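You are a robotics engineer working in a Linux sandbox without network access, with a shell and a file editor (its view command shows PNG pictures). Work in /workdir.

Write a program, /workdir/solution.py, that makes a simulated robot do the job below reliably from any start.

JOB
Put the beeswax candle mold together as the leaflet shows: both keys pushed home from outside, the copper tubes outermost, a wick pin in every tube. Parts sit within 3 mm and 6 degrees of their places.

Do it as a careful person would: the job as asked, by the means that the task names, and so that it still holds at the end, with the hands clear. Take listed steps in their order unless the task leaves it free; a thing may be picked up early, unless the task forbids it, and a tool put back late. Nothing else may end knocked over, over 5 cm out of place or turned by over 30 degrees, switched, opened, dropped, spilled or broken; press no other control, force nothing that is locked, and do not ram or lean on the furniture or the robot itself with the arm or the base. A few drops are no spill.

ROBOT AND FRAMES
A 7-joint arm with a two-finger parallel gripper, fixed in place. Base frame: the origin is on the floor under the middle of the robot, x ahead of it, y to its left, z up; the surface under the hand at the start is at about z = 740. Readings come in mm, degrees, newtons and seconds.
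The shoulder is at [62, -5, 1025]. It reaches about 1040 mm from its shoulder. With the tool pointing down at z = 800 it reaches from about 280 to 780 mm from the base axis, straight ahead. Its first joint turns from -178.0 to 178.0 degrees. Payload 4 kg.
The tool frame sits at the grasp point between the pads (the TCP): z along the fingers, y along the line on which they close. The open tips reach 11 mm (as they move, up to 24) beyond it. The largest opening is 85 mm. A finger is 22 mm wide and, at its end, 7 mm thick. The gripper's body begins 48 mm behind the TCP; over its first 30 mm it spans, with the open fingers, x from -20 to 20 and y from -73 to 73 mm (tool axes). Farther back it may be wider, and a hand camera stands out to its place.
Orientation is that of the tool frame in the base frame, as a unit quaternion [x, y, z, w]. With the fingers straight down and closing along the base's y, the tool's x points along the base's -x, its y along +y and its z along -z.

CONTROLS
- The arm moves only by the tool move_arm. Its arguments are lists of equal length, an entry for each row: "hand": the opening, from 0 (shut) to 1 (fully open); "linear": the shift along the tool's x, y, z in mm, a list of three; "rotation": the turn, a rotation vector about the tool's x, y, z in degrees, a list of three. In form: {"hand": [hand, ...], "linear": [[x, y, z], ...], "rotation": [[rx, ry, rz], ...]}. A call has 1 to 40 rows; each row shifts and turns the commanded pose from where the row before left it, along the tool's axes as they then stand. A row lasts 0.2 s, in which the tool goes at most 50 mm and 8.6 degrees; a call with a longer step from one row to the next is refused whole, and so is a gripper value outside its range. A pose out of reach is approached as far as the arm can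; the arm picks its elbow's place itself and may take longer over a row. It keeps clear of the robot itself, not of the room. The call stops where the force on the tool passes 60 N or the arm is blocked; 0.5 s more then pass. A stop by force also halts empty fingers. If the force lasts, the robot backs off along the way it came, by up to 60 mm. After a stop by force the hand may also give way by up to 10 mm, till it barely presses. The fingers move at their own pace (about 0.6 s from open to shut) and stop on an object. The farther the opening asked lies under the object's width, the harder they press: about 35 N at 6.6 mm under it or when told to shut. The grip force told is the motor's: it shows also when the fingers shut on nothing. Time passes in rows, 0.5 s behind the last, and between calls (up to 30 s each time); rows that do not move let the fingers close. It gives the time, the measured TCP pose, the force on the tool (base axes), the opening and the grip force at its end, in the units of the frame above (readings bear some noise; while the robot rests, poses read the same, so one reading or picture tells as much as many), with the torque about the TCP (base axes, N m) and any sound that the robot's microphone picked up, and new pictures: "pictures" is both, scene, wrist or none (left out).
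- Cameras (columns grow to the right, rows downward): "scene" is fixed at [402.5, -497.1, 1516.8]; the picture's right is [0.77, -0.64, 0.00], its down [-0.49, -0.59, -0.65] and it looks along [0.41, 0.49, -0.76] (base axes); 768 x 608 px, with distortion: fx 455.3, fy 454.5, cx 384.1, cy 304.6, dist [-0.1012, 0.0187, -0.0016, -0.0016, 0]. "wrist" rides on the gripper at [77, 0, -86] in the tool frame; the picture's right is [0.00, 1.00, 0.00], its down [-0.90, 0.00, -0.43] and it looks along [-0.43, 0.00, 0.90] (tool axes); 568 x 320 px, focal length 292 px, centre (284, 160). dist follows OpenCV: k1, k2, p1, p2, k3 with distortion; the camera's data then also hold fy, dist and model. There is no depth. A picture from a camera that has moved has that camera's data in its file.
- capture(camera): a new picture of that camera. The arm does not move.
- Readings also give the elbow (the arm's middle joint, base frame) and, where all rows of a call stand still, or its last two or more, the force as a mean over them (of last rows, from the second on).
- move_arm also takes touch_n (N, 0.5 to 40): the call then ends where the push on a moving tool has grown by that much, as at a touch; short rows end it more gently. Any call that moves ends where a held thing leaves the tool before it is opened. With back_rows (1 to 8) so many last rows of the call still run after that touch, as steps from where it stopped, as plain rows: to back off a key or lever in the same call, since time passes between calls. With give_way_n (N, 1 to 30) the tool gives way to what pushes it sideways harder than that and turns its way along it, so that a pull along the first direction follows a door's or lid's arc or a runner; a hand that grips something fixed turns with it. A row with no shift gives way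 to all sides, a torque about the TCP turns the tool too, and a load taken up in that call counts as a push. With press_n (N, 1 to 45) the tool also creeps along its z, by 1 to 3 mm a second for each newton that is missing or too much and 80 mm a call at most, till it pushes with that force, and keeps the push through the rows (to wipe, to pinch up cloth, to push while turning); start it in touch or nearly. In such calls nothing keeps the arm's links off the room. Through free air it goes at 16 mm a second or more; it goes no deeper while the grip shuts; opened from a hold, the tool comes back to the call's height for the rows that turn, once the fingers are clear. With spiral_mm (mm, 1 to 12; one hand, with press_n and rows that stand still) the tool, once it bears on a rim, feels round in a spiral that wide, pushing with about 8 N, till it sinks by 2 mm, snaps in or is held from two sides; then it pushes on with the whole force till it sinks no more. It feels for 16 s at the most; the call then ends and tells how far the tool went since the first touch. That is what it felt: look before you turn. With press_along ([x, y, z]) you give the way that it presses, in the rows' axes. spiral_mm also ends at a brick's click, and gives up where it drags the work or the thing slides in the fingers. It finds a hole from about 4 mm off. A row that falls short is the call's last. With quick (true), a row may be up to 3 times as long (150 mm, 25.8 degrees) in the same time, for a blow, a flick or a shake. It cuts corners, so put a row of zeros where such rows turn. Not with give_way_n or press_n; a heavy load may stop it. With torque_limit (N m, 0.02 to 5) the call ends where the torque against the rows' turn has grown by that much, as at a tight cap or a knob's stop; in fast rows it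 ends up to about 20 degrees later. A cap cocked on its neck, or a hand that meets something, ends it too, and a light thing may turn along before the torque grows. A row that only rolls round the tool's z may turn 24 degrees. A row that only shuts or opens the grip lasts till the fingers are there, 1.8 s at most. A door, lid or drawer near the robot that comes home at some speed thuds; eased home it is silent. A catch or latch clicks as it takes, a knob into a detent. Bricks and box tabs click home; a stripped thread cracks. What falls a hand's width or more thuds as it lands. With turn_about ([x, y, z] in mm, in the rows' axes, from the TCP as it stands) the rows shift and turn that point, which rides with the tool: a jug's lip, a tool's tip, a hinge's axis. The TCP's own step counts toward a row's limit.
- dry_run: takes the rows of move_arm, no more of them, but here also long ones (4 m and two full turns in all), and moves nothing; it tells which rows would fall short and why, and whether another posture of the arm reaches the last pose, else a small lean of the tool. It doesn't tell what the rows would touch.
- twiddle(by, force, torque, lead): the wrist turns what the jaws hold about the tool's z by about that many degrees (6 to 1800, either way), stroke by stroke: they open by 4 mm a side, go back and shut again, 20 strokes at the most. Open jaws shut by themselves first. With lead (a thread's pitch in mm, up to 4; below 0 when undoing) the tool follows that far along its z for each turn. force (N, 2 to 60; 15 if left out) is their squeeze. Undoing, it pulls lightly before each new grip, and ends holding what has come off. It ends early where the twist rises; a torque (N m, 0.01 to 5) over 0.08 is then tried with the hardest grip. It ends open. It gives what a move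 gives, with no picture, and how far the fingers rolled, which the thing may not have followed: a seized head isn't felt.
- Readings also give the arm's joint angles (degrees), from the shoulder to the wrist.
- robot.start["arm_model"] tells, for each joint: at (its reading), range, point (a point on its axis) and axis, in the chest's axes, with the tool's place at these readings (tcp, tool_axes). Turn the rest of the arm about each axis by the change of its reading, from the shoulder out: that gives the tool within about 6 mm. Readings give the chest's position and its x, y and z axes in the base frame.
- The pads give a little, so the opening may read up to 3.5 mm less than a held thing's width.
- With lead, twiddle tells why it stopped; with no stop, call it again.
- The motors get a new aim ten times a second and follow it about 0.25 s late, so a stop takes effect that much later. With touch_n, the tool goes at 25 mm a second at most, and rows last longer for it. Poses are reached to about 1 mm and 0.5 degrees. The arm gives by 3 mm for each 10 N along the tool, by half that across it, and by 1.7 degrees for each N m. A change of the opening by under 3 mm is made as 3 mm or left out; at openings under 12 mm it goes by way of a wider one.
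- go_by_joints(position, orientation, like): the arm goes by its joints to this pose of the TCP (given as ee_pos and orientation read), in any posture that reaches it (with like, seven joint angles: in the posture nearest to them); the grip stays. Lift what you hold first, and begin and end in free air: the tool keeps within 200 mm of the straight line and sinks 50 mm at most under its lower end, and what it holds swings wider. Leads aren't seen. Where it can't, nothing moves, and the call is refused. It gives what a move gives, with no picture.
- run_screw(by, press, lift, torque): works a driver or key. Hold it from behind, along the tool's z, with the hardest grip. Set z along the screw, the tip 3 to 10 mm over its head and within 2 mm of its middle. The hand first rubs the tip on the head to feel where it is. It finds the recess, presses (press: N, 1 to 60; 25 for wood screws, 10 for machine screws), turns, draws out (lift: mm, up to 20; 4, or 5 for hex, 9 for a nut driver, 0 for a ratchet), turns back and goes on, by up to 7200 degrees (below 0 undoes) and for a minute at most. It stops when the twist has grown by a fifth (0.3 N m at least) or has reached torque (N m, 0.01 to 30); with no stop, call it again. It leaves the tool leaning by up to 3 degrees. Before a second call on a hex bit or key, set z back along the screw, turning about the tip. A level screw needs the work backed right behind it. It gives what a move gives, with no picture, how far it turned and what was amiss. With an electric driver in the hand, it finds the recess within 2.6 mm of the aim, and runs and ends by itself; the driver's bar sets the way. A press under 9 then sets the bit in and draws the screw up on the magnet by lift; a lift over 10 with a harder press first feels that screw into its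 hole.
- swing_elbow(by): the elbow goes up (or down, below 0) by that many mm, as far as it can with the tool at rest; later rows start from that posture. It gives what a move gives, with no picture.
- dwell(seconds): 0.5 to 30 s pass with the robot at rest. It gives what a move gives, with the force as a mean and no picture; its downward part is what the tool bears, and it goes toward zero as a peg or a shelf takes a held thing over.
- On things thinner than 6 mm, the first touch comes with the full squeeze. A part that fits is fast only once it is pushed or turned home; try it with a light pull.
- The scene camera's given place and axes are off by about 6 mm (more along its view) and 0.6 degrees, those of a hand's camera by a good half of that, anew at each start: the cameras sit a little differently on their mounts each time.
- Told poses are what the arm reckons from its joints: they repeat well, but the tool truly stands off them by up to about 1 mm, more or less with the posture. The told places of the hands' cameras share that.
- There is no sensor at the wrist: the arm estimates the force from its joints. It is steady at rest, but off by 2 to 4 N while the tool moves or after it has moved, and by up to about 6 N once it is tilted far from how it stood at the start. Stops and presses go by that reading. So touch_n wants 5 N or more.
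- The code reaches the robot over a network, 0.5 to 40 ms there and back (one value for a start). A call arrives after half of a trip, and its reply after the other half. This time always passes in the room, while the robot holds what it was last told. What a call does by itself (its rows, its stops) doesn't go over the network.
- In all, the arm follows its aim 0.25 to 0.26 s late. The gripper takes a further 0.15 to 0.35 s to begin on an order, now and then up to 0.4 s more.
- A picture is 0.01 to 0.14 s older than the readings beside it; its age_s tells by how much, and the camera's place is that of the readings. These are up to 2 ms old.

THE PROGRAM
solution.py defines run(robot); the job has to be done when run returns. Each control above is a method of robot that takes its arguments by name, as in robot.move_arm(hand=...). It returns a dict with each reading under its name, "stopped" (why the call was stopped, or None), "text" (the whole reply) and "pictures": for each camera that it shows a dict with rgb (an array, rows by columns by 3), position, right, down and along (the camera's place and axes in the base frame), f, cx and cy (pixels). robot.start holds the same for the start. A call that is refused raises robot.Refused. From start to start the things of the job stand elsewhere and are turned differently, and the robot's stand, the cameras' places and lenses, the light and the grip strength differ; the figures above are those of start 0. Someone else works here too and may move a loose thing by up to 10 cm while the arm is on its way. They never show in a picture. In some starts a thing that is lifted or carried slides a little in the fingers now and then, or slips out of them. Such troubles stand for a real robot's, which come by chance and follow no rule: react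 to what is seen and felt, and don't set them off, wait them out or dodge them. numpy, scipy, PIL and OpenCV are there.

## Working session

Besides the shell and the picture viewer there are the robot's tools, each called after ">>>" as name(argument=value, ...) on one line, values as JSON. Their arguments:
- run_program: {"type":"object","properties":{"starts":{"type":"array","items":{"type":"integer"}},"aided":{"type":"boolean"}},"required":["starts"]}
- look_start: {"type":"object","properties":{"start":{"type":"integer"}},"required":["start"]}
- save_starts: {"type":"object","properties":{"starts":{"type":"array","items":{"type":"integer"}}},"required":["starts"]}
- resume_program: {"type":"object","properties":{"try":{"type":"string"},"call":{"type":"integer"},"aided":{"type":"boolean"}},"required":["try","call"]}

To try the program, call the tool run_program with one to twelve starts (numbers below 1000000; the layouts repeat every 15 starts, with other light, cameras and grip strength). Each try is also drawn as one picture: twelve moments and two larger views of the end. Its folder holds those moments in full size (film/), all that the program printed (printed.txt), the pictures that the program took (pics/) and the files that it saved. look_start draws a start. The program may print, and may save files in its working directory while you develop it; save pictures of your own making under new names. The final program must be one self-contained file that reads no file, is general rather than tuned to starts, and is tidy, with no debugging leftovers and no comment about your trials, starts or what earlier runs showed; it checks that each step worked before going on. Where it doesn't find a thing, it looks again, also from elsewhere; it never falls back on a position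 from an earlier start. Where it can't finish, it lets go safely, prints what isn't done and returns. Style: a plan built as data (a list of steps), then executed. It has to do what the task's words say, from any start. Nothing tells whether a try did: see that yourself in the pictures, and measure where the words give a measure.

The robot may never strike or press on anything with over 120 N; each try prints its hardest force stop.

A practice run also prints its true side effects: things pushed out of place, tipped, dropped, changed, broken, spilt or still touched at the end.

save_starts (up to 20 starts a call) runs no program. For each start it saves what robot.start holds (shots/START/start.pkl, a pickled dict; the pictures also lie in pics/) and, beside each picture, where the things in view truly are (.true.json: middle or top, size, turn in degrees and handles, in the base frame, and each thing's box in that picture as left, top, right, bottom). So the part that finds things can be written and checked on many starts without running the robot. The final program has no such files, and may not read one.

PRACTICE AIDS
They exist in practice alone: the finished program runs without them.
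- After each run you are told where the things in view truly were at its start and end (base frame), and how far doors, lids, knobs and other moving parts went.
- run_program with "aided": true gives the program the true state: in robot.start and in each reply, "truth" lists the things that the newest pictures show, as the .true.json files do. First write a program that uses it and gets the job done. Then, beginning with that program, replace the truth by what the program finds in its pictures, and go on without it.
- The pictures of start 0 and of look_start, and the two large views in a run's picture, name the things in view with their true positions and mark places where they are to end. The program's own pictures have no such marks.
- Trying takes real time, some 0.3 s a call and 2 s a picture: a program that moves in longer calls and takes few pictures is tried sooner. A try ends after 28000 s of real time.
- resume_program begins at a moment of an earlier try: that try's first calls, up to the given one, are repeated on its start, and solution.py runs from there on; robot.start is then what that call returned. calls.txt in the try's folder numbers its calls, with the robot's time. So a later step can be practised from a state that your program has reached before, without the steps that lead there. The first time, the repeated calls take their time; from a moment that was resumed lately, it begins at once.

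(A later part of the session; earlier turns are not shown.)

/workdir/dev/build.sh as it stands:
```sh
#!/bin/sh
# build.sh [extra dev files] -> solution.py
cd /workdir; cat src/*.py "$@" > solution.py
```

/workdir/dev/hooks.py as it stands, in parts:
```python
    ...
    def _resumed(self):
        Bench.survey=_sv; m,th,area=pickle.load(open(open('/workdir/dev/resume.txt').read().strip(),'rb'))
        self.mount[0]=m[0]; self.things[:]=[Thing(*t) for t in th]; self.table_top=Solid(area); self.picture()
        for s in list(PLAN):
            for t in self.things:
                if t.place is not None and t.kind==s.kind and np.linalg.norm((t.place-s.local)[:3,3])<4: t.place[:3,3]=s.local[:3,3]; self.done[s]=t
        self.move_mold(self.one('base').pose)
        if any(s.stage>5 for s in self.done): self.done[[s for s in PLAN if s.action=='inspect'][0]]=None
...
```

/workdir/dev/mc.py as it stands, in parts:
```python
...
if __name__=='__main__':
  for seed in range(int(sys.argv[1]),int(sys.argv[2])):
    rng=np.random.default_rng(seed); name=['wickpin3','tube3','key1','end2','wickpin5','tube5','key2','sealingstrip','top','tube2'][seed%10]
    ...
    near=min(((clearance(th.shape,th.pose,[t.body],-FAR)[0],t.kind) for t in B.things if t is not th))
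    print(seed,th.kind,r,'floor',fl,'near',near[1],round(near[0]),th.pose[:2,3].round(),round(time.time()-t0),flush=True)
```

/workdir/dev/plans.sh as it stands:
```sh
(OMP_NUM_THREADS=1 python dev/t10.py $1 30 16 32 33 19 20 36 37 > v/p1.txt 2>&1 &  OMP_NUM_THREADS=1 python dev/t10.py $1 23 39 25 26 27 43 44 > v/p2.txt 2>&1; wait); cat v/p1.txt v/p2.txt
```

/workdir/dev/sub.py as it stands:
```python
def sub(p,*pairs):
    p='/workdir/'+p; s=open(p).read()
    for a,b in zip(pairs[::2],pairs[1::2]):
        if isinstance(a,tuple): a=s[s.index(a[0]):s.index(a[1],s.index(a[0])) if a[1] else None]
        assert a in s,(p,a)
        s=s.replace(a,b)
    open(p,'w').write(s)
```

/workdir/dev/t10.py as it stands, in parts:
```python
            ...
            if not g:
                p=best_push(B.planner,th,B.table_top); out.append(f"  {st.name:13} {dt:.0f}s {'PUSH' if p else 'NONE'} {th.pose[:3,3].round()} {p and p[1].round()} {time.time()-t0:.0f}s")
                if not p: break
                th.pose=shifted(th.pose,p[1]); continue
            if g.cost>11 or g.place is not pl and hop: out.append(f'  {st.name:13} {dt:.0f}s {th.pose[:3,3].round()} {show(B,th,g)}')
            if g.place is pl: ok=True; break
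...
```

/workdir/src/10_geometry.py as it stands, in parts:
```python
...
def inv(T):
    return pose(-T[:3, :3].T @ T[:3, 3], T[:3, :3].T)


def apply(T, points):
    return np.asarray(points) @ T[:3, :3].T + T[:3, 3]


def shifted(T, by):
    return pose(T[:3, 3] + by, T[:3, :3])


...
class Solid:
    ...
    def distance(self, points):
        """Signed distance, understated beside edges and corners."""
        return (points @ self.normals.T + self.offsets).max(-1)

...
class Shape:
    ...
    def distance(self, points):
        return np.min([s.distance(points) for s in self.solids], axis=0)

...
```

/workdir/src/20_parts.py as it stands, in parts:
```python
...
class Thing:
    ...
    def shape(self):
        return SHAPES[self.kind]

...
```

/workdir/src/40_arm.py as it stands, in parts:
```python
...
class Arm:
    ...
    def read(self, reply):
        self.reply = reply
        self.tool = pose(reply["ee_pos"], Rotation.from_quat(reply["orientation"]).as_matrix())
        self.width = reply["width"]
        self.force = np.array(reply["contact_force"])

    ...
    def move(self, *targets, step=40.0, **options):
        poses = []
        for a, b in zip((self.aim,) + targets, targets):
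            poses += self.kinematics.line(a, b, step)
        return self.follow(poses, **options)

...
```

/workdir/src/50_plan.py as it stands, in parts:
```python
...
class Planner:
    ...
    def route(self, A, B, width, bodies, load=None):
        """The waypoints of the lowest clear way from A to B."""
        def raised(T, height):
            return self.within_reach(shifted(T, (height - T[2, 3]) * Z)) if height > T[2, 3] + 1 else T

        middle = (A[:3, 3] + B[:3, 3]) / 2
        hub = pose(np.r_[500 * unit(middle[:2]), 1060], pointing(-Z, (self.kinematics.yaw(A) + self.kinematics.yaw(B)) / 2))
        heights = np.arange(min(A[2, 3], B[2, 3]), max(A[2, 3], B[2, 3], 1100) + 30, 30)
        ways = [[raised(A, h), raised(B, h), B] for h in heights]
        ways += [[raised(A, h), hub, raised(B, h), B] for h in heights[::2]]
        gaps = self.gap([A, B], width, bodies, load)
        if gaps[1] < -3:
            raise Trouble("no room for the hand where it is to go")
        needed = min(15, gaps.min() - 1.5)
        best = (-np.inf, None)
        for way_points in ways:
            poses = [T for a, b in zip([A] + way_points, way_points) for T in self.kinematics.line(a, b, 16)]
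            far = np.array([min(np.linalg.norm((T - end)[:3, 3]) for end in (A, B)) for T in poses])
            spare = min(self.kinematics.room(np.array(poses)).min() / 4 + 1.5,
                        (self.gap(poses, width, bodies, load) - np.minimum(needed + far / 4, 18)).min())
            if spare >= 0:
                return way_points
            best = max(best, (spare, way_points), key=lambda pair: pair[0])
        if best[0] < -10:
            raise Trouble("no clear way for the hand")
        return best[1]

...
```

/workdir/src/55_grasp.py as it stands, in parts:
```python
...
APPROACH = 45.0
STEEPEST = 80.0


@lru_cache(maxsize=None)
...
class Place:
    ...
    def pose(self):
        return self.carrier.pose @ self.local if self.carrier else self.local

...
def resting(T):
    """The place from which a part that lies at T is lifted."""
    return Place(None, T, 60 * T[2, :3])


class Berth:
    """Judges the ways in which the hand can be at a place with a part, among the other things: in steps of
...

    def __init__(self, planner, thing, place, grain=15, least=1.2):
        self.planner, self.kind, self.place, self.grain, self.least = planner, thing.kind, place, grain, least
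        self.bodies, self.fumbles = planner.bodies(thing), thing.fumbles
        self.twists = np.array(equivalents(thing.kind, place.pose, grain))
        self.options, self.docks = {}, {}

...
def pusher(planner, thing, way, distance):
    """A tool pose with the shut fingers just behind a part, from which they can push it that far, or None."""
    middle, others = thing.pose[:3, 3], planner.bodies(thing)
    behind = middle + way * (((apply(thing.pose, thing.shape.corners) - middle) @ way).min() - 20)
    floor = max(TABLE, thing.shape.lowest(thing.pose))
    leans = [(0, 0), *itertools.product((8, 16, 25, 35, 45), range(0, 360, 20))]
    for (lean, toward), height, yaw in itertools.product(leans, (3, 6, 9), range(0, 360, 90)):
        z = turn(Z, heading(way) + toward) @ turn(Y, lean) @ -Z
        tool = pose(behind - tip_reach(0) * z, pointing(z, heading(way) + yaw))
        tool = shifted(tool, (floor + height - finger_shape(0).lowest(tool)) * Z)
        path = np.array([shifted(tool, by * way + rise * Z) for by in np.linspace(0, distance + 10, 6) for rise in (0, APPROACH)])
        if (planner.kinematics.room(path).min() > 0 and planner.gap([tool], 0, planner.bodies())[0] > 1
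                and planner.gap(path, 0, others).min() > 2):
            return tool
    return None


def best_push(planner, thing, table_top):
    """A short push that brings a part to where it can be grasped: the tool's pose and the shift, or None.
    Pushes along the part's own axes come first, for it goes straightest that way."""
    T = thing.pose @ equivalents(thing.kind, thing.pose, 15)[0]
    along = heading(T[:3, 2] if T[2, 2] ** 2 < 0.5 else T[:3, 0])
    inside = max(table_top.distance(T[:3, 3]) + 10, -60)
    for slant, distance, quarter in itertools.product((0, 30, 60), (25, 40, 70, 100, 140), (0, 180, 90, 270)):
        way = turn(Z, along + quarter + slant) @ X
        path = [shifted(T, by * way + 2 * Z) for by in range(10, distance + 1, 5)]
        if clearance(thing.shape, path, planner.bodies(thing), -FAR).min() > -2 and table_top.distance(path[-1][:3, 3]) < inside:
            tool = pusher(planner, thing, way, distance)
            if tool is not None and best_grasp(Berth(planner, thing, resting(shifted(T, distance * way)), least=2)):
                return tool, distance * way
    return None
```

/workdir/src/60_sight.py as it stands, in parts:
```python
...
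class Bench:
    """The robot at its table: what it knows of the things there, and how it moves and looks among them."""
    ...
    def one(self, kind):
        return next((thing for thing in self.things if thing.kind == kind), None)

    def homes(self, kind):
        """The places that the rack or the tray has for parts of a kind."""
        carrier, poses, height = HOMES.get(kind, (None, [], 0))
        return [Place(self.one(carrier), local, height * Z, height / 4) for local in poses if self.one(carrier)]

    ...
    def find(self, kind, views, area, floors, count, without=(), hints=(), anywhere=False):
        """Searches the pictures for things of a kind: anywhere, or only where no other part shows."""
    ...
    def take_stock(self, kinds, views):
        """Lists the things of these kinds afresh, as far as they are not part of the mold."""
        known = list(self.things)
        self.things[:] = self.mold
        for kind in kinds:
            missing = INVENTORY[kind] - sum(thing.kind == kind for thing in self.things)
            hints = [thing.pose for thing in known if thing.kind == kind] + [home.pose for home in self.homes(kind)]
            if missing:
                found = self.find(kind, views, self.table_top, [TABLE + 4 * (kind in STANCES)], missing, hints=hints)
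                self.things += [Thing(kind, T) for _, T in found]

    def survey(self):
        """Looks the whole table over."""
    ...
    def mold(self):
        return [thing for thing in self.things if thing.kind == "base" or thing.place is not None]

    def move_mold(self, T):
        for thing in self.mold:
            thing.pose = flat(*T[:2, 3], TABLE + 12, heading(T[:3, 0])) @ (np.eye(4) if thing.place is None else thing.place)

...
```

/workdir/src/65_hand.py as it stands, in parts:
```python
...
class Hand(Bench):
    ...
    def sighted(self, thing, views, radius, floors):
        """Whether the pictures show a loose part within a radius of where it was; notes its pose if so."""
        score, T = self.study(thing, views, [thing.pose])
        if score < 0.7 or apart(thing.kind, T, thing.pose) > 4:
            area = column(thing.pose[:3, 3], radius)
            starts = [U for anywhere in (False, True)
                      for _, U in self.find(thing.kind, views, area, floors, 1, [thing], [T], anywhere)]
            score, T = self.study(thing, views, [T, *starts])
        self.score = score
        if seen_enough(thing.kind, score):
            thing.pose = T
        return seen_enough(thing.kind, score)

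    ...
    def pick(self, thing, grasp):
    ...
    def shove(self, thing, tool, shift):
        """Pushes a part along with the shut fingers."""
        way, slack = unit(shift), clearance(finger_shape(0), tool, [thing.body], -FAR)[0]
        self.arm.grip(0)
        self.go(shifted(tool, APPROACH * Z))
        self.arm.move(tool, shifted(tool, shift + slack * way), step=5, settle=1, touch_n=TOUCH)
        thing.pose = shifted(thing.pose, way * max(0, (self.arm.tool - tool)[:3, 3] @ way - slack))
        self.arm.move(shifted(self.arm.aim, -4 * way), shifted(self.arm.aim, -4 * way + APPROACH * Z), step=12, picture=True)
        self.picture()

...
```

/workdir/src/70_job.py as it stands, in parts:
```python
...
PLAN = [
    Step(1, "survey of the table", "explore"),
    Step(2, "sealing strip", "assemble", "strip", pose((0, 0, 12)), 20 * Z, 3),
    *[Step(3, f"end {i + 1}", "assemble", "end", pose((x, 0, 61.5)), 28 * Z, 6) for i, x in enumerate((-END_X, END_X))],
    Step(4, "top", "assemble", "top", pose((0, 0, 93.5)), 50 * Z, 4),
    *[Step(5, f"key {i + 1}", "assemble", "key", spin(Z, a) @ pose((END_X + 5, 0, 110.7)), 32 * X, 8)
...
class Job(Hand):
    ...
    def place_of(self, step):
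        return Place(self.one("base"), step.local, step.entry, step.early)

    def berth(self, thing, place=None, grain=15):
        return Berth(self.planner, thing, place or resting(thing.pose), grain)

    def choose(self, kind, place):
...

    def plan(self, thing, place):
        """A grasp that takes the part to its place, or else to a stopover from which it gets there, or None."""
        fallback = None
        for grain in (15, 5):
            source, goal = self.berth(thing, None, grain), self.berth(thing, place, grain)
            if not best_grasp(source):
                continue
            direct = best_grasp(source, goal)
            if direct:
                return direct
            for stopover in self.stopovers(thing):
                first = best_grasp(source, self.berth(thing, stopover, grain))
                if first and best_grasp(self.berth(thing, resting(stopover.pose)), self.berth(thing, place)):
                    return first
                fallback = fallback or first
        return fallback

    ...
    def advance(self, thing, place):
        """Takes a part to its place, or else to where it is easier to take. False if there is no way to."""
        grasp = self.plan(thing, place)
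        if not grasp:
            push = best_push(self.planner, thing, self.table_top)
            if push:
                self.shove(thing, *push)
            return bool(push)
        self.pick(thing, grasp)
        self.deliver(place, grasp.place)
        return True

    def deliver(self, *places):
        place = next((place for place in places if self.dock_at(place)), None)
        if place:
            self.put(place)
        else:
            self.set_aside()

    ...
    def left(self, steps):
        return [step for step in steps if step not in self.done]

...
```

```bash
cd /workdir; cat src/35_find.py
```

```text
# ---------------------------------------------------------------- finding and fitting
# A "look" is a view together with its cover: the depth from which on other things hide what lies behind.

def stiffness(shift, tilt, axes=np.eye(3)):
    """How firmly a pose is believed, from its likely errors along (mm) and about (degrees) the axes."""
    spread = np.r_[np.broadcast_to(shift, 3), np.radians(np.broadcast_to(tilt, 3))]
    frame = np.kron(np.eye(2), axes)
    return frame @ np.diag(spread ** -2.0) @ frame.T


LEVEL = stiffness((20, 20, 0.5), (0.1, 0.1, 10))
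LOOSE = stiffness(8, 12)
SURE = {"pin": 0.45}
RANGE = 950.0


def fit(T, members, belief, reaches=(4, 3, 2, 1.5, 1.5), mount=None):
    """Moves a rigid group from T till its edges lie on those of the pictures. Each member is a shape, its pose
    in the group and its looks. With `mount`, the camera's place on the hand is corrected too."""
    expected = T
    for reach in reaches:
        normal, pull = np.zeros((12, 12)), np.zeros(12)
        normal[:6, :6], normal[6:, 6:] = belief, stiffness(4, 0.4) if mount else stiffness(1e-4, 1e-4)
        pull[:6] = belief @ difference(expected, T)
        if mount:
            pull[6:] = normal[6:, 6:] @ difference(np.eye(4), mount[0])
        for shape, place, looks in members:
            for view, cover in looks:
                points, offset, slope, contrast, _ = view.misfit(shape, T @ place, cover, reach)
                axes, eye = view.camera[:3, :3], view.camera[:3, 3]
                rates = np.hstack([slope, np.cross(points - T[:3, 3], slope),
                                   -slope @ axes, -np.cross(points - eye, slope) @ axes])
                weight = np.clip((contrast - 0.8) / 4, 0, 1) / (1 + (4 * offset / reach) ** 2)
                normal += rates.T @ (rates * weight[:, None])
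                pull += rates.T @ (weight * offset)
        change = np.linalg.solve(normal, pull)
        T = nudged(T, change[:6])
        if mount:
            mount[0] = nudged(mount[0], change[6:])
    return T


def fit_part(kind, T, looks, belief, reaches):
    """Fits a single part. A pin that is about upright stands in a hole, and is kept quite upright."""
    if kind == "pin" and angle(T[:3, 2], Z) < 12:
        T = flat(*(apply(T, KNOB) - KNOB), heading(T[:3, 0]))
        belief = belief + stiffness(FAR, (0.01, 0.01, 1))
    return fit(T, [(SHAPES[kind], np.eye(4), looks)], belief, reaches)


def colour_votes(shape, poses, view, cover):
    """For each pose, how many skin points show their own colour in the view, and how many are to be seen."""
    points, normals, materials = shape.skin
    votes = np.zeros((2, len(poses)))
    for material in sorted(set(materials) & set(COLOURS)):
        own = np.flatnonzero(materials == material)[:60]
        world = points[own] @ poses[:, :3, :3].mT + poses[:, None, :3, 3]
        facing = ((view.camera[:3, 3] - world) * (normals[own] @ poses[:, :3, :3].mT)).sum(-1) > 0
        seen, _, whole = view.seen(world, cover)
        votes += [(view.colour(material)[whole[..., 1], whole[..., 0]] * (seen & facing)).sum(1), (seen & facing).sum(1)]
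    return votes


def edge_votes(agreement, seen, groups, count):
    """As colour_votes, for edges: sums in groups of four ways to a pose, so that short edges count too."""
    total, number = (np.bincount(groups, w, 4 * count).reshape(count, 4) for w in (agreement * seen, seen))
    return np.array([(total / np.sqrt(number + 3)).sum(1), (number / np.sqrt(number + 3)).sum(1)])


def likeness(shape, poses, looks):
    """A quick measure of how well each of many poses explains the pictures."""
    points, tangents, n1, n2, crease = (column[::1 + len(shape.outline[0]) // 300] for column in shape.outline)
    colours, edges = np.zeros((2, 2, len(poses)))
    world, ahead = (p @ poses[:, :3, :3].mT + poses[:, None, :3, 3] for p in (points, points + tangents))
    for view, cover in looks:
        shown = view.may_show(poses[:, :3, 3], shape.radius)
        colours[:, shown] += colour_votes(shape, poses[shown], view, cover)
        eyes = np.einsum("ni,nij->nj", view.camera[:3, 3] - poses[:, :3, 3], poses[:, :3, :3])
        a, b = (eyes @ n.T > (points * n).sum(1) for n in (n1, n2))
        k, i = np.nonzero(((a != b) | (crease & a & b)) & shown[:, None])
        seen, pixels, whole = view.seen(world[k, i], cover)
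        ways = way(view.project(ahead[k, i])[0] - pixels, 8)
        edges += edge_votes(view.strokes[ways, whole[:, 1], whole[:, 0]] / 255, seen, 4 * k + ways // 2, len(poses))
    return edges[0] / (edges[1] + 5) * (0.2 + colours[0] / (colours[1] + 5))


def quality(shape, T, looks):
    """How well the pictures bear out the shape at this pose, from 0 to 1."""
    colours, edges = np.zeros((2, 2, 1))
    for view, cover in looks:
        colours += colour_votes(shape, T[None], view, cover)
        _, offset, _, contrast, ways = view.misfit(shape, T, cover, 2)
        edges += edge_votes(np.clip((contrast - 0.7) / 2, 0, 1) * np.exp(-(offset / 1.2) ** 2), np.ones(len(ways)), ways, 1)
    return (edges[0] / (edges[1] + 3) * np.minimum(1, 0.1 + 1.5 * colours[0] / (colours[1] + 1))).item()


def colour_map(material, points, looks):
    """How well the pictures agree on the material at each of these points; 0.3 where none shows it."""
    votes = np.zeros((2,) + points.shape[:-1], np.float32)
    for view, cover in looks:
        seen, _, whole = view.seen(points, cover)
        votes += [seen * view.colour(material)[whole[..., 1], whole[..., 0]], seen]
    return (votes[0] + 0.1) / (votes[1] + 0.33)


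def grid(low, high, cell):
    axes = [np.arange(a, b, cell) for a, b in zip(low[:2], high[:2])]
    return np.stack(np.meshgrid(*axes, [0.0], indexing="ij"), -1)[:, :, 0]


def guesses(kind, looks, area, floor):
    """Resting poses within an area (a Solid) at which the pictures show the thing's colours."""
    shape = SHAPES[kind]
    cell = float(np.clip(shape.radius / 18, 3.5, 8))
    border = int(shape.radius / cell) + 4
    ground = grid(area.corners.min(0) - border * cell, area.corners.max(0) + border * cell, cell)
    centres = ground[border:-border, border:-border]
    outside = area.distance(centres + floor * Z) > 0
    layer = lru_cache(maxsize=None)(lambda material, z: colour_map(material, ground + z * Z, looks))

    def correlate(points, materials):
        total = np.zeros(outside.shape, np.float32)
        for (x, y, z), material in zip(points, materials):
            i, j = round(x / cell) + border, round(y / cell) + border
            total += layer(material, 10 * round(z / 10))[i:i + total.shape[0], j:j + total.shape[1]]
        return total / len(points)

    found = []
    points, normals, materials = shape.skin
    shown = sorted(set(materials) & set(COLOURS))
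    for stance in STANCES.get(kind, [UPRIGHT]):
        height = floor - (shape.corners @ stance[2]).min()
        own = np.concatenate([np.flatnonzero((normals @ stance[2] > -0.1) & (materials == m))[:60 // len(shown)]
                              for m in shown])
        body = points[own] @ stance.T + height * Z
        halo = body + unit(body * (1, 1, 0) / (np.ptp(body, axis=0) + 1) ** 2) * np.ptp(body, axis=0)[:2].min()
        halo = np.clip(halo, body.min(0) - (9, 9, 0), body.max(0) + (9, 9, 0))
        is_round = kind in ROUND and abs(stance[2, 2]) > 0.99
        yaws = np.arange(0, 1 if is_round else 360, np.degrees(1.6 * cell / np.linalg.norm(body[:, :2], axis=1).max()))
        scores = np.array([correlate(body @ R.T, materials[own]) - 0.4 * correlate(halo[::2] @ R.T, materials[own[::2]]) - outside
                           for R in (turn(Z, yaw) for yaw in yaws)])
        peaks = np.argwhere((scores > 0.2) & (scores >= maximum_filter(scores, 3, mode="wrap")))
        found += [pose(centres[i, j] + height * Z, turn(Z, yaws[k]) @ stance)
                  for k, i, j in peaks[np.argsort(-scores[tuple(peaks.T)])[:400]]]
    return found


def best_apart(kind, scores, poses, count):
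    """The best poses, without those that nearly repeat a better one."""
    poses, kept = np.array(poses).reshape(-1, 4, 4)[np.argsort(-np.array(scores))], []
    while len(poses) and len(kept) < count:
        kept.append(poses[0])
        poses = poses[apart(kind, poses, poses[0]) > 8]
    return kept


def buried(shape, poses, bodies):
    """For each pose, the share of the shape that would be inside other bodies."""
    points = shape.skin[0][:40] @ poses[..., :3, :3].mT + poses[..., None, :3, 3]
    inside = np.zeros(points.shape[:-1], bool)
    for other, T in bodies:
        near = np.linalg.norm(points - T[:3, 3], axis=-1) < other.radius
        inside[near] |= other.distance(apply(inv(T), points[near])) < -1
    return inside.mean(-1)


def clash(kind, T, others):
    """Whether a thing at T would take the room of one of its kind at any of the other poses."""
    shape = SHAPES[kind]
    return any(apart(kind, T, U) < 20 or buried(shape, T, [(shape, U)]) > 0.05 for U in others)


def stirred(kind, poses, copies, random):
    """The poses, and copies of them that are shifted and turned a little at random."""
    corners, free = SHAPES[kind].corners, kind in STANCES
    lever = np.array([np.linalg.norm(np.cross(corners, axis), axis=1).max() for axis in (X, Y, Z)])
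    poses = np.repeat(np.reshape(poses, (-1, 4, 4)), copies, axis=0)
    steps = random.normal(size=(len(poses), 6)) * random.uniform(0.2, 1.3, (len(poses), 1))
    steps[::copies] = 0
    shifts = steps[:, :3] * (3 + 0.05 * free * np.ptp(corners, axis=0))
    poses[:, :3, 3] += np.einsum("nij,nj->ni", poses[:, :3, :3], shifts) * (1, 1, 0.7 * free)
    turns = steps[:, 3:] * np.minimum(5 / lever, 0.17) * (free, free, 1)
    poses[:, :3, :3] = poses[:, :3, :3] @ Rotation.from_rotvec(turns).as_matrix()
    return poses


def search(kind, looks, bodies, area, floors, count, hints=()):
    """Up to `count` things of a kind among known bodies, as pairs of quality and pose, best first."""
    shape, random = SHAPES[kind], np.random.default_rng(0)
    belief = stiffness((8, 8, 3), 10) if kind in STANCES else LEVEL
    queue = np.array([T for floor in floors for T in guesses(kind, looks, area, floor)]).reshape(-1, 4, 4)
    queue = queue[buried(shape, queue, bodies) < 0.5]
    queue = best_apart(kind, likeness(shape, queue, looks), queue, 300)
    taken = [T for other, T in bodies if other.radius == shape.radius]
    tried, found = [], []

    def consider(poses):
        for T in poses:
            near = [look for look in looks if look[0].may_show(T[:3, 3], shape.radius)]
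            T = fit_part(kind, T, near, belief, (6, 5, 4, 3, 2, 1.5))
            in_range = kind not in STANCES or np.linalg.norm(T[:2, 3]) < RANGE
            if in_range and shape.lowest(T) > TABLE - 6 and buried(shape, T, bodies) < 0.5:
                tried.append((quality(shape, T, near), T))
        found.clear()
        for score, T in sorted(tried, key=lambda pair: -pair[0]):
            if score > 0.25 and len(found) < count and not clash(kind, T, taken + [U for _, U in found]):
                found.append((score, T))

    consider(hints)
    for _ in range(2 + count):
        batch, queue = queue[:12], queue[12:]
        for _ in range(3):
            batch = stirred(kind, batch, 20, random)
            batch = batch[likeness(shape, batch, looks).reshape(-1, 20).argmax(1) + np.arange(0, len(batch), 20)]
        consider([*batch, *stirred(kind, [T for score, T in found if score < 0.78], 4, random)])
        sure = [T for score, T in found if score > SURE.get(kind, 0.66)]
        if len(sure) == count:
            break
        queue = [T for T in queue if not clash(kind, T, sure)]
    consider([T @ other for _, T in found for other in LOOKALIKES.get(kind, [])])
    return found


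def table_top(looks, height):
    """The table's outline, a little widened, as a tall Solid."""
    ground = grid((200, -800), (1050, 900), 10) + height * Z
    wood = np.uint8(colour_map("table", ground, looks) > 0.6)
    small, large = (ground[cv2.morphologyEx(wood, cv2.MORPH_OPEN, np.ones((n, n))) > 0] for n in (3, 7))
    if not len(large):
        raise Trouble("the table is not to be seen")
    points = small[np.abs(small[:, 1] - np.clip(small[:, 1], large[:, 1].min(), large[:, 1].max())) < 60]
    return Solid((points[:, None] + box(30, 30, 600)).reshape(-1, 3))
```

```bash
cd /workdir; cat src/30_view.py
```

```text
# ---------------------------------------------------------------- pictures

def way(vectors, count):
    """Sorts lines in a picture by their direction into so many classes."""
    return np.rint(np.arctan2(vectors[:, 1], vectors[:, 0]) * count / np.pi).astype(int) % count


class View:
    """A picture of the hand camera. `mount` is a one-item list with the camera's true place on its told one."""

    def __init__(self, picture, tool, width, mount):
        self.rgb, self.f = picture["rgb"], picture["f"]
        self.centre = np.array([picture["cx"], picture["cy"]]) - 0.5
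        if "dist" in picture:
            lens = np.array([[self.f, 0, self.centre[0]], [0, picture["fy"], self.centre[1]], Z])
            self.rgb = cv2.undistort(self.rgb, lens, np.array(picture["dist"]), None, lens * (1, self.f / lens[1, 1], 1))
        axes = np.column_stack([picture[k] for k in ("right", "down", "along")])
        self.told = pose(picture["position"], Rotation.from_matrix(axes).as_matrix())
        self.size = np.array(self.rgb.shape[1::-1])
        self.tool, self.width, self.mount = tool, width, mount
        self.patches, self.maps = {}, {}

    @property
    def camera(self):
        return self.told @ self.mount[0]

    def project(self, points):
        """Pixel and depth of points given in the base frame."""
        q = apply(inv(self.camera), points)
        return q[..., :2] / np.maximum(q[..., 2:], 1.0) * self.f + self.centre, q[..., 2]

    def may_show(self, centres, radius):
        pixels, depth = self.project(centres)
        slack = 0.7 * radius * self.f / np.maximum(depth, 1)[..., None]
        return (depth > 20) & (np.abs(pixels - self.centre) < self.size / 2 + slack).all(-1)

    def rays(self, pixels):
        return np.insert((pixels - self.centre) / self.f, 2, 1.0, axis=-1) @ self.camera[:3, :3].T

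    def at_height(self, pixels, z):
        rays, eye = self.rays(pixels), self.camera[:3, 3]
        return eye + rays * (z - eye[2]) / np.minimum(rays[..., 2:], -1e-3)

    @cached_property
    def lab(self):
        lab = cv2.cvtColor(self.rgb.astype(np.float32) / 255, cv2.COLOR_RGB2Lab)
        return cv2.GaussianBlur(lab * np.float32([1, 0.7, 0.7]), (0, 0), 0.6)

    @cached_property
    def tones(self):
        """Each pixel's two colour ratios and its brightness, as logarithms and relative to the table's."""
        r, g, b = np.moveaxis(np.log(cv2.GaussianBlur(self.rgb.astype(np.float32), (0, 0), 0.8) + 6), -1, 0)
        tones, table = np.stack([r - g, b - g, (r + g) / 2], -1), np.float32([0.23, -0.41, 5.1])
        for spread in ((0.11, 0.15, 0.45), (0.05, 0.08, 0.3)):
            like = tones[::2, ::2][(np.abs(tones[::2, ::2] - table) < spread).all(-1)]
            table = np.median(like, axis=0) if len(like) > 500 else table
        return tones - table

    def colour(self, material):
        """How well each pixel's colour suits the material, from 0 to 1."""
        if material not in self.maps:
            low, high = np.float32(COLOURS[material]).T
            inside = np.minimum(self.tones - low, high - self.tones) / np.float32([0.04, 0.1, 0.2])
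            self.maps[material] = np.clip(inside.min(-1) + 0.5, 0, 1)
            if material == "cream":
                paleness, table = self.tones[..., 2] - 3 * self.tones[..., 0], self.colour("table")
                around = cv2.blur(paleness * table, (121, 121)) / (cv2.blur(table, (121, 121)) + 0.1)
                self.maps[material] *= np.clip((paleness - around) / 0.18, 0.4, 1)
        return self.maps[material]

    @cached_property
    def strokes(self):
        """For each of eight directions, how near each pixel is to an edge that runs that way, from 0 to 255."""
        dy, dx = np.gradient(self.lab, axis=(0, 1))
        across = [np.linalg.norm(dy * np.float32(np.cos(a)) - dx * np.float32(np.sin(a)), axis=2)
                  for a in np.arange(8) * np.pi / 8]
        lines = [np.clip((across[k] - across[k - 4] - 0.6) / 2, 0, 1) for k in range(8)]
        return np.uint8(255 * np.minimum([2.2 * cv2.GaussianBlur(line, (0, 0), 3) for line in lines], 1))

    def patch(self, solid, T):
        """The window of the picture that a convex body covers, and its depth there."""
        pixels, depth = self.project(apply(T, solid.corners))
        low, high = np.clip([pixels.min(0) - 1, pixels.max(0) + 2], 0, self.size).astype(int)
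        if depth.max() < 1 or (high <= low).any():
            return None
        rays = self.rays(np.stack(np.meshgrid(np.arange(low[0], high[0]), np.arange(low[1], high[1])), -1))
        slope = np.tensordot((solid.normals @ T[:3, :3].T).astype(np.float32), rays.astype(np.float32), (1, 2))
        gap = solid.normals @ apply(inv(T), self.camera[:3, 3]) + solid.offsets
        with np.errstate(divide="ignore", invalid="ignore"):
            cut = -gap.astype(np.float32)[:, None, None] / slope
        enter, leave = np.where(slope < 0, cut, 0).max(0), np.where(slope > 0, cut, FAR).min(0)
        return np.s_[low[1]:high[1], low[0]:high[0]], np.where(enter < leave, enter, FAR)

    def render(self, bodies):
        """Depth picture of (shape, pose) pairs."""
        depth = np.full(self.rgb.shape[:2], FAR, np.float32)
        for shape, T in bodies:
            key = (id(shape), (inv(self.camera) @ T).round(3).tobytes())
            if key not in self.patches:
                self.patches[key] = [p for p in (self.patch(s, T) for s in shape.solids) if p]
            for window, patch in self.patches[key]:
                np.minimum(depth[window], patch, out=depth[window])
        return depth

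    def cover(self, bodies, load=None):
        """Depth from which on the bodies, the fingers and their load hide what lies behind, with a margin."""
        hand = [(finger_shape(round(self.width)), self.tool)] + ([(load[0], self.tool @ load[1])] if load else [])
        depth = np.minimum(cv2.erode(self.render(hand), np.ones((11, 11))), cv2.erode(self.render(bodies), np.ones((3, 3))) + 4)
        depth[:3], depth[-3:], depth[:, :3], depth[:, -3:] = 0, 0, 0, 0
        return depth

    def clear_of(self, bodies, margin):
        """Which pixels are more than a margin away from these bodies."""
        return cv2.erode(self.render(bodies), np.ones((2 * margin + 1,) * 2)) == FAR

    def seen(self, points, cover):
        """Which points are in plain view, and their pixels."""
        pixels, depth = self.project(points)
        whole = np.clip(np.rint(pixels), 0, self.size - 1).astype(int)
        return (depth > 20) & (depth < cover[whole[..., 1], whole[..., 0]]), pixels, whole

    def edges(self, shape, T, cover):
        """The shape's visible edge points: in the base frame, as pixels, and the edges' normals in the picture."""
        points, tangents, n1, n2, crease = shape.outline
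        eye = apply(inv(T), self.camera[:3, 3])
        towards = unit(eye - points)
        a, b = (towards * n1).sum(1), (towards * n2).sum(1)
        i = np.flatnonzero(((a > 0) != (b > 0)) | (crease & (a > 0.1) & (b > 0.1)))
        i = i[self.seen(apply(T, points[i]), cover)[0]]
        for solid in shape.solids:
            i = i[~solid.hides(points[i], eye)]
        world = apply(T, points[i])
        pixels = self.project(world)[0]
        along = self.project(apply(T, points[i] + 0.1 * tangents[i]))[0] - pixels
        return world, pixels, unit(along)[:, ::-1] * (1, -1)

    def nearest_edge(self, pixels, normals, reach):
        """Along each normal, the distance to the likeliest edge within reach (pixels) and its contrast."""
        steps = np.arange(-reach - 1, reach + 1.01, 0.5)
        profile = 0
        for side in (-1, 0, 1):
            grid = pixels[:, None] + steps[:, None] * normals[:, None] + side * normals[:, None, ::-1] * (1, -1)
            profile = profile + cv2.remap(self.lab, grid.astype(np.float32), None, cv2.INTER_CUBIC,
                                          borderMode=cv2.BORDER_REPLICATE) / 3
        slope = np.linalg.norm(profile[:, 2:] - profile[:, :-2], axis=2)
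        before, here, after, steps = slope[:, :-2], slope[:, 1:-1], slope[:, 2:], steps[2:-2]
        merit = (here >= before) * (here > after) * np.minimum(here, 8) * np.exp(-(steps / reach) ** 2)
        best = np.arange(len(pixels)), merit.argmax(1)
        shift = (before - after)[best] / np.minimum((before - 2 * here + after)[best], -1e-6)
        return steps[best[1]] + 0.25 * np.clip(shift, -2, 2), here[best] * (merit[best] > 0)

    def ridge_end(self, start, way):
        """The last row of a thin upright line that runs from a pixel down (1) or up (-1) over a plain ground."""
        rows = np.arange(round(start[1]), self.size[1] if way > 0 else -1, way)
        band = self.lab[rows, round(start[0]) - 11:round(start[0]) + 12]
        left, middle, right = band[:, :-12], band[:, 6:-6], band[:, 12:]
        ridge = np.linalg.norm(middle - (left + right) / 2, axis=2) - np.linalg.norm(left - right, axis=2) / 2
        return rows[np.argmax(np.cumsum(np.clip(ridge.max(1) - 3.5, -3, 0.5)))]

    def misfit(self, shape, T, cover, reach):
        """For each visible edge point: its place, its distance from the picture's edge (pixels), how that
        shrinks as the point moves, the contrast of that edge, and which of four ways it runs."""
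        world, pixels, normals = self.edges(shape, T, cover)
        if not len(world):
            return world, np.zeros(0), world, np.zeros(0), np.zeros(0, int)
        offset, contrast = self.nearest_edge(pixels, normals, reach)
        q = apply(inv(self.camera), world)
        slope = np.column_stack([normals, -(normals * q[:, :2]).sum(1) / q[:, 2]]) * self.f / q[:, 2:]
        return world, offset, slope @ self.camera[:3, :3].T, contrast, way(normals, 4)
```

```bash
cd /workdir; python - <<'E'
exec(open('dev/sub.py').read())
sub('src/55_grasp.py',
'''        path = np.array([shifted(tool, by * way + rise * Z) for by in np.linspace(0, distance + 10, 6) for rise in (0, APPROACH)])
''','''        path = np.array([shifted(tool, by * way) for by in np.linspace(0, distance + 10, 7)]
                        + [shifted(tool, rise * Z) for rise in (APPROACH / 2, APPROACH)])
''',
'(25, 40, 70, 100, 140)','(20, 30, 45, 70, 100, 140)')
sub('src/65_hand.py',
'''        self.arm.move(shifted(self.arm.aim, -4 * way), shifted(self.arm.aim, -4 * way + APPROACH * Z), step=12, picture=True)
''','''        self.arm.move(tool, shifted(tool, APPROACH * Z), step=12, picture=True)
''',
'''            starts = [U for anywhere in (False, True)
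                      for _, U in self.find(thing.kind, views, area, floors, 1, [thing], [T], anywhere)]
''','''            hints = [T] + [U for U in self.haunts(thing.kind) if area.distance(U[:3, 3]) < 0]
            starts = [U for anywhere in (False, True)
                      for _, U in self.find(thing.kind, views, area, floors, 1, [thing], hints, anywhere)]
''')
sub('src/60_sight.py',
'''    @property
    def load(self):''','''    def haunts(self, kind):
        """Poses at which parts of a kind are likely to be."""
        return [home.pose for home in self.homes(kind)]

    @property
    def load(self):''',
'''        """Lists the things of these kinds afresh, as far as they are not part of the mold."""
        known = list(self.things)
        self.things[:] = self.mold
''','''        """Lists the things of these kinds afresh, except for the mold and what lies within it."""
        known, base = list(self.things), self.one("base")
        self.things[:] = [thing for thing in known if thing in self.mold
                          or not thing.astray and base.shape.distance(apply(inv(base.pose), thing.pose[:3, 3]) * (1, 1, 0)) < 0]
''',
'''+ [home.pose for home in self.homes(kind)]
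            if missing:''','''+ self.haunts(kind)
            if missing > 0:''')
sub('src/70_job.py',
'''    def berth(self, thing, place=None, grain=15):
        return Berth(self.planner, thing, place or resting(thing.pose), grain)
''','''    def haunts(self, kind):
        return super().haunts(kind) + [self.place_of(step).pose for step in self.left(PLAN) if step.kind == kind]

    def berth(self, thing, place=None, grain=15, least=CLEAR):
        return Berth(self.planner, thing, place or resting(thing.pose), grain, least)
''',
'''    def plan(self, thing, place):''','''    def plan(self, thing, place, grains=(15, 5), least=CLEAR):''',
'''        for grain in (15, 5):
            source, goal = self.berth(thing, None, grain), self''','''        for grain in grains:
            source, goal = self.berth(thing, None, grain, least), self''',
('''        grasp = self.plan(thing, place)
        if not grasp:''','    def deliver'),'''        grasp = self.plan(thing, place)
        push = None if grasp else best_push(self.planner, thing, self.table_top)
        if push:
            self.shove(thing, *push)
            return True
        grasp = grasp or self.plan(thing, place, (5,), GRAZING)
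        if grasp:
            self.pick(thing, grasp)
            self.deliver(place, grasp.place)
        return bool(grasp)

''')
sub('src/55_grasp.py','grain=15, least=1.2):','grain=15, least=CLEAR):','''STEEPEST = 80.0
''','''STEEPEST = 80.0
CLEAR, GRAZING = 1.2, -1.0  # the room that the hand keeps, as a rule and as a last resort
''',
'''resting(shifted(T, distance * way)), least=2)''','''resting(shifted(T, distance * way)), least=CLEAR + 1)''')
sub('src/50_plan.py','gaps[1] < -3','gaps[1] < -4')
sub('dev/t10.py','''                if not p: break
                th.pose=shifted(th.pose,p[1]); continue
''','''                if p: th.pose=shifted(th.pose,p[1]); continue
                g=B.plan(th,pl,(5,),GRAZING); out.append(f'   grazing {bool(g)}')
                if not g: break
''')
sub('dev/mc.py',"else 'NONE'","else 'graze' if B.plan(th,place,(5,),GRAZING) else 'NONE'",
"for seed in range(int(sys.argv[1]),int(sys.argv[2])):","for seed in range(int(sys.argv[1]),int(sys.argv[2])) if len(sys.argv)==3 else map(int,sys.argv[1:]):",
"th.pose[:2,3].round(),round","th.pose[:2,3].round(),th.pose[2,:3].round(1),round")
E
(OMP_NUM_THREADS=1 python dev/t10.py 2 70 > v/p1.txt 2>&1 &  OMP_NUM_THREADS=1 python dev/t10.py 4 70 > v/p2.txt 2>&1; wait); cat v/p1.txt v/p2.txt
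(OMP_NUM_THREADS=1 timeout 420 python dev/mc.py 7 12 37 76 82 96 102 112 157 174 > v/p1.txt 2>&1 &  OMP_NUM_THREADS=1 timeout 420 python dev/mc.py 180 198 202 204 214 236 256 276 286 287 > v/p2.txt 2>&1; wait); cat v/p1.txt v/p2.txt
```

```text
start 70 ok 84 s 
  tube 5        40s PUSH [ 698. -341.  752.] [  1. -20.   0.] 1s 
  tube 5        7s [ 700. -361.  752.] cost 2.4 at (0, 0, 47) tilt 16/19 room 15/26 -> None
start 70 ok 64 s
7 strip push floor 24 near base 0 [594. 157.] [0. 1. 0.] 6
12 key push floor 24 near base 0 [515. 108.] [0. 1. 0.] 6
37 strip via floor 0 near key 5 [497. 207.] [0. 1. 0.] 10
76 key NONE floor 0 near base 10 [769. 109.] [-1.  0.  0.] 46
82 key push floor 8 near tray 1 [514. 374.] [ 0.3  0.  -1. ] 22
96 key graze floor 0 near base 6 [549. 231.] [0. 0. 1.] 50
102 key push floor 0 near rack 19 [545.  47.] [ 0. -1.  0.] 9
112 key push floor 0 near base 5 [384.  37.] [-1.  0.  0.] 7
157 strip via floor 0 near base 15 [540. 168.] [0. 1. 0.] 10
174 pin push floor 24 near base 0 [569. 266.] [-0.7  0.7 -0.1] 9
180 pin via? floor 0 near base 10 [524.  17.] [-0.7  0.7 -0.1] 25
198 top NONE floor 0 near pan 8 [518. 727.] [0. 0. 1.] 24
202 key push floor 0 near base 7 [371.  60.] [0. 1. 0.] 5
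204 pin NONE floor 0 near base 7 [764.  45.] [-0.7  0.7 -0.1] 75
214 pin NONE floor 0 near base 1 [544.  15.] [-0.7  0.7 -0.1] 122
236 key NONE floor 24 near base 0 [666. 117.] [0. 1. 0.] 58
256 key push floor 0 near leaflet 3 [691. 297.] [ 0.3  0.  -1. ] 48
276 key push floor 0 near base 3 [708. 148.] [0. 1. 0.] 16
286 key push floor 0 near base 19 [625. 373.] [ 0. -1.  0.] 15
287 strip push floor 0 near tray 2 [607. 318.] [0. 1. 0.] 5
```

```bash
cd /workdir; python - <<'E'
exec(open('dev/sub.py').read())
sub('src/60_sight.py',
('''        known, base = list(self.things), self.one("base")''','        for kind in kinds:'),'''        known = list(self.things)
        self.things[:] = self.mold + [thing for thing in known if thing not in self.mold and self.within_mold(thing)]
''',
'''    def move_mold(self, T):''','''    def within_mold(self, thing):
        base = self.one("base")
        return base and not thing.astray and base.shape.distance(apply(inv(base.pose), thing.pose[:3, 3]) * (1, 1, 0)) < 0

    def move_mold(self, T):''')
sub('dev/hooks.py',"        Bench.survey=_sv; m,th","        Bench.survey=_sv\n        if self.arm.robot.start['t']<1: return self.survey()\n        m,th")
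E
sh dev/build.sh dev/hooks.py; echo /workdir/runs/018_start65/s443_wickpin6.pkl > dev/resume.txt; python -c "import ast;ast.parse(open('solution.py').read())"
```

```text
(no output)
```

>>> resume_program(try="018_start65", call=443)

```text
start 65: the program ran to its end; ended at 2329 s after 236 calls; force stops 0; side effects: none; picture: runs/019_start65/film.png
truly, at the start (base frame, mm): mold base middle [465.0, 263.0, 752.0], turned 101.0 degrees; sealing strip middle [525.0, 527.0, 758.0], turned 0.0 degrees; mold end middle [480.0, 463.0, 816.0], turned -90.0 degrees; locking key middle [360.0, 478.0, 758.0], turned -39.0 degrees; mold end middle [580.0, 463.0, 816.0], turned -90.0 degrees; locking key middle [343.0, 385.0, 750.0], turned -54.0 degrees; mold top middle [485.0, 602.0, 764.0], turned 0.0 degrees; copper tube middle [380.0, -95.0, 802.0], turned -90.0 degrees; wick pin middle [526.0, -27.0, 803.0], turned -90.0 degrees; pewter tube middle [457.0, 60.0, 751.0], turned 50.0 degrees; wick pin middle [526.0, -97.0, 803.0], turned -90.0 degrees; pewter tube middle [679.0, -130.0, 751.0], turned -23.0 degrees; wick pin middle [526.0, -167.0, 803.0], turned -90.0 degrees; pewter tube middle [445.0, -95.0, 802.0], turned -90.0 degrees; wick pin middle [591.0, -27.0, 803.0], turned -90.0 degrees; pewter tube middle [357.0, -219.0, 751.0], turned 57.0 degrees
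truly, at the end (base frame, mm): mold base middle [465.0, 263.0, 752.0], turned 101.0 degrees; sealing strip middle [466.0, 264.0, 764.0], turned 101.0 degrees; mold end middle [443.0, 379.0, 814.0], turned -79.0 degrees; locking key middle [489.0, 142.0, 863.0], turned -79.0 degrees; mold end middle [488.0, 148.0, 814.0], turned 101.0 degrees; locking key middle [442.0, 385.0, 863.0], turned 101.0 degrees; mold top middle [466.0, 264.0, 846.0], turned 101.0 degrees; copper tube middle [481.0, 185.0, 813.0], turned -15.0 degrees; wick pin middle [452.0, 343.0, 834.0], turned -5.0 degrees; pewter tube middle [469.0, 249.0, 813.0], turned 108.0 degrees; wick pin middle [456.0, 311.0, 834.0], turned 34.0 degrees; pewter tube middle [463.0, 279.0, 813.0], turned -127.0 degrees; wick pin middle [481.0, 186.0, 834.0], turned 8.0 degrees; pewter tube middle [457.0, 311.0, 813.0], turned -34.0 degrees; wick pin middle [463.0, 279.0, 834.0], turned 5.0 degrees; pewter tube middle [474.0, 217.0, 813.0], turned -3.0 degrees
tube 1: not in its place any more
wick pin 1: not in its place any more
wick pin 2: not in its place any more
wick pin 3: not in its place any more
wick pin 4: not in its place any more
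tube 1: the copper is not where it was
tube 1: the copper does not go in
wick pin 1: the pin is not where it was
wick pin 1: the pin is not where it was
wick pin 1: the pin is not where it was
wick pin 1: the pin is not where it was
The mold is assembled.
```

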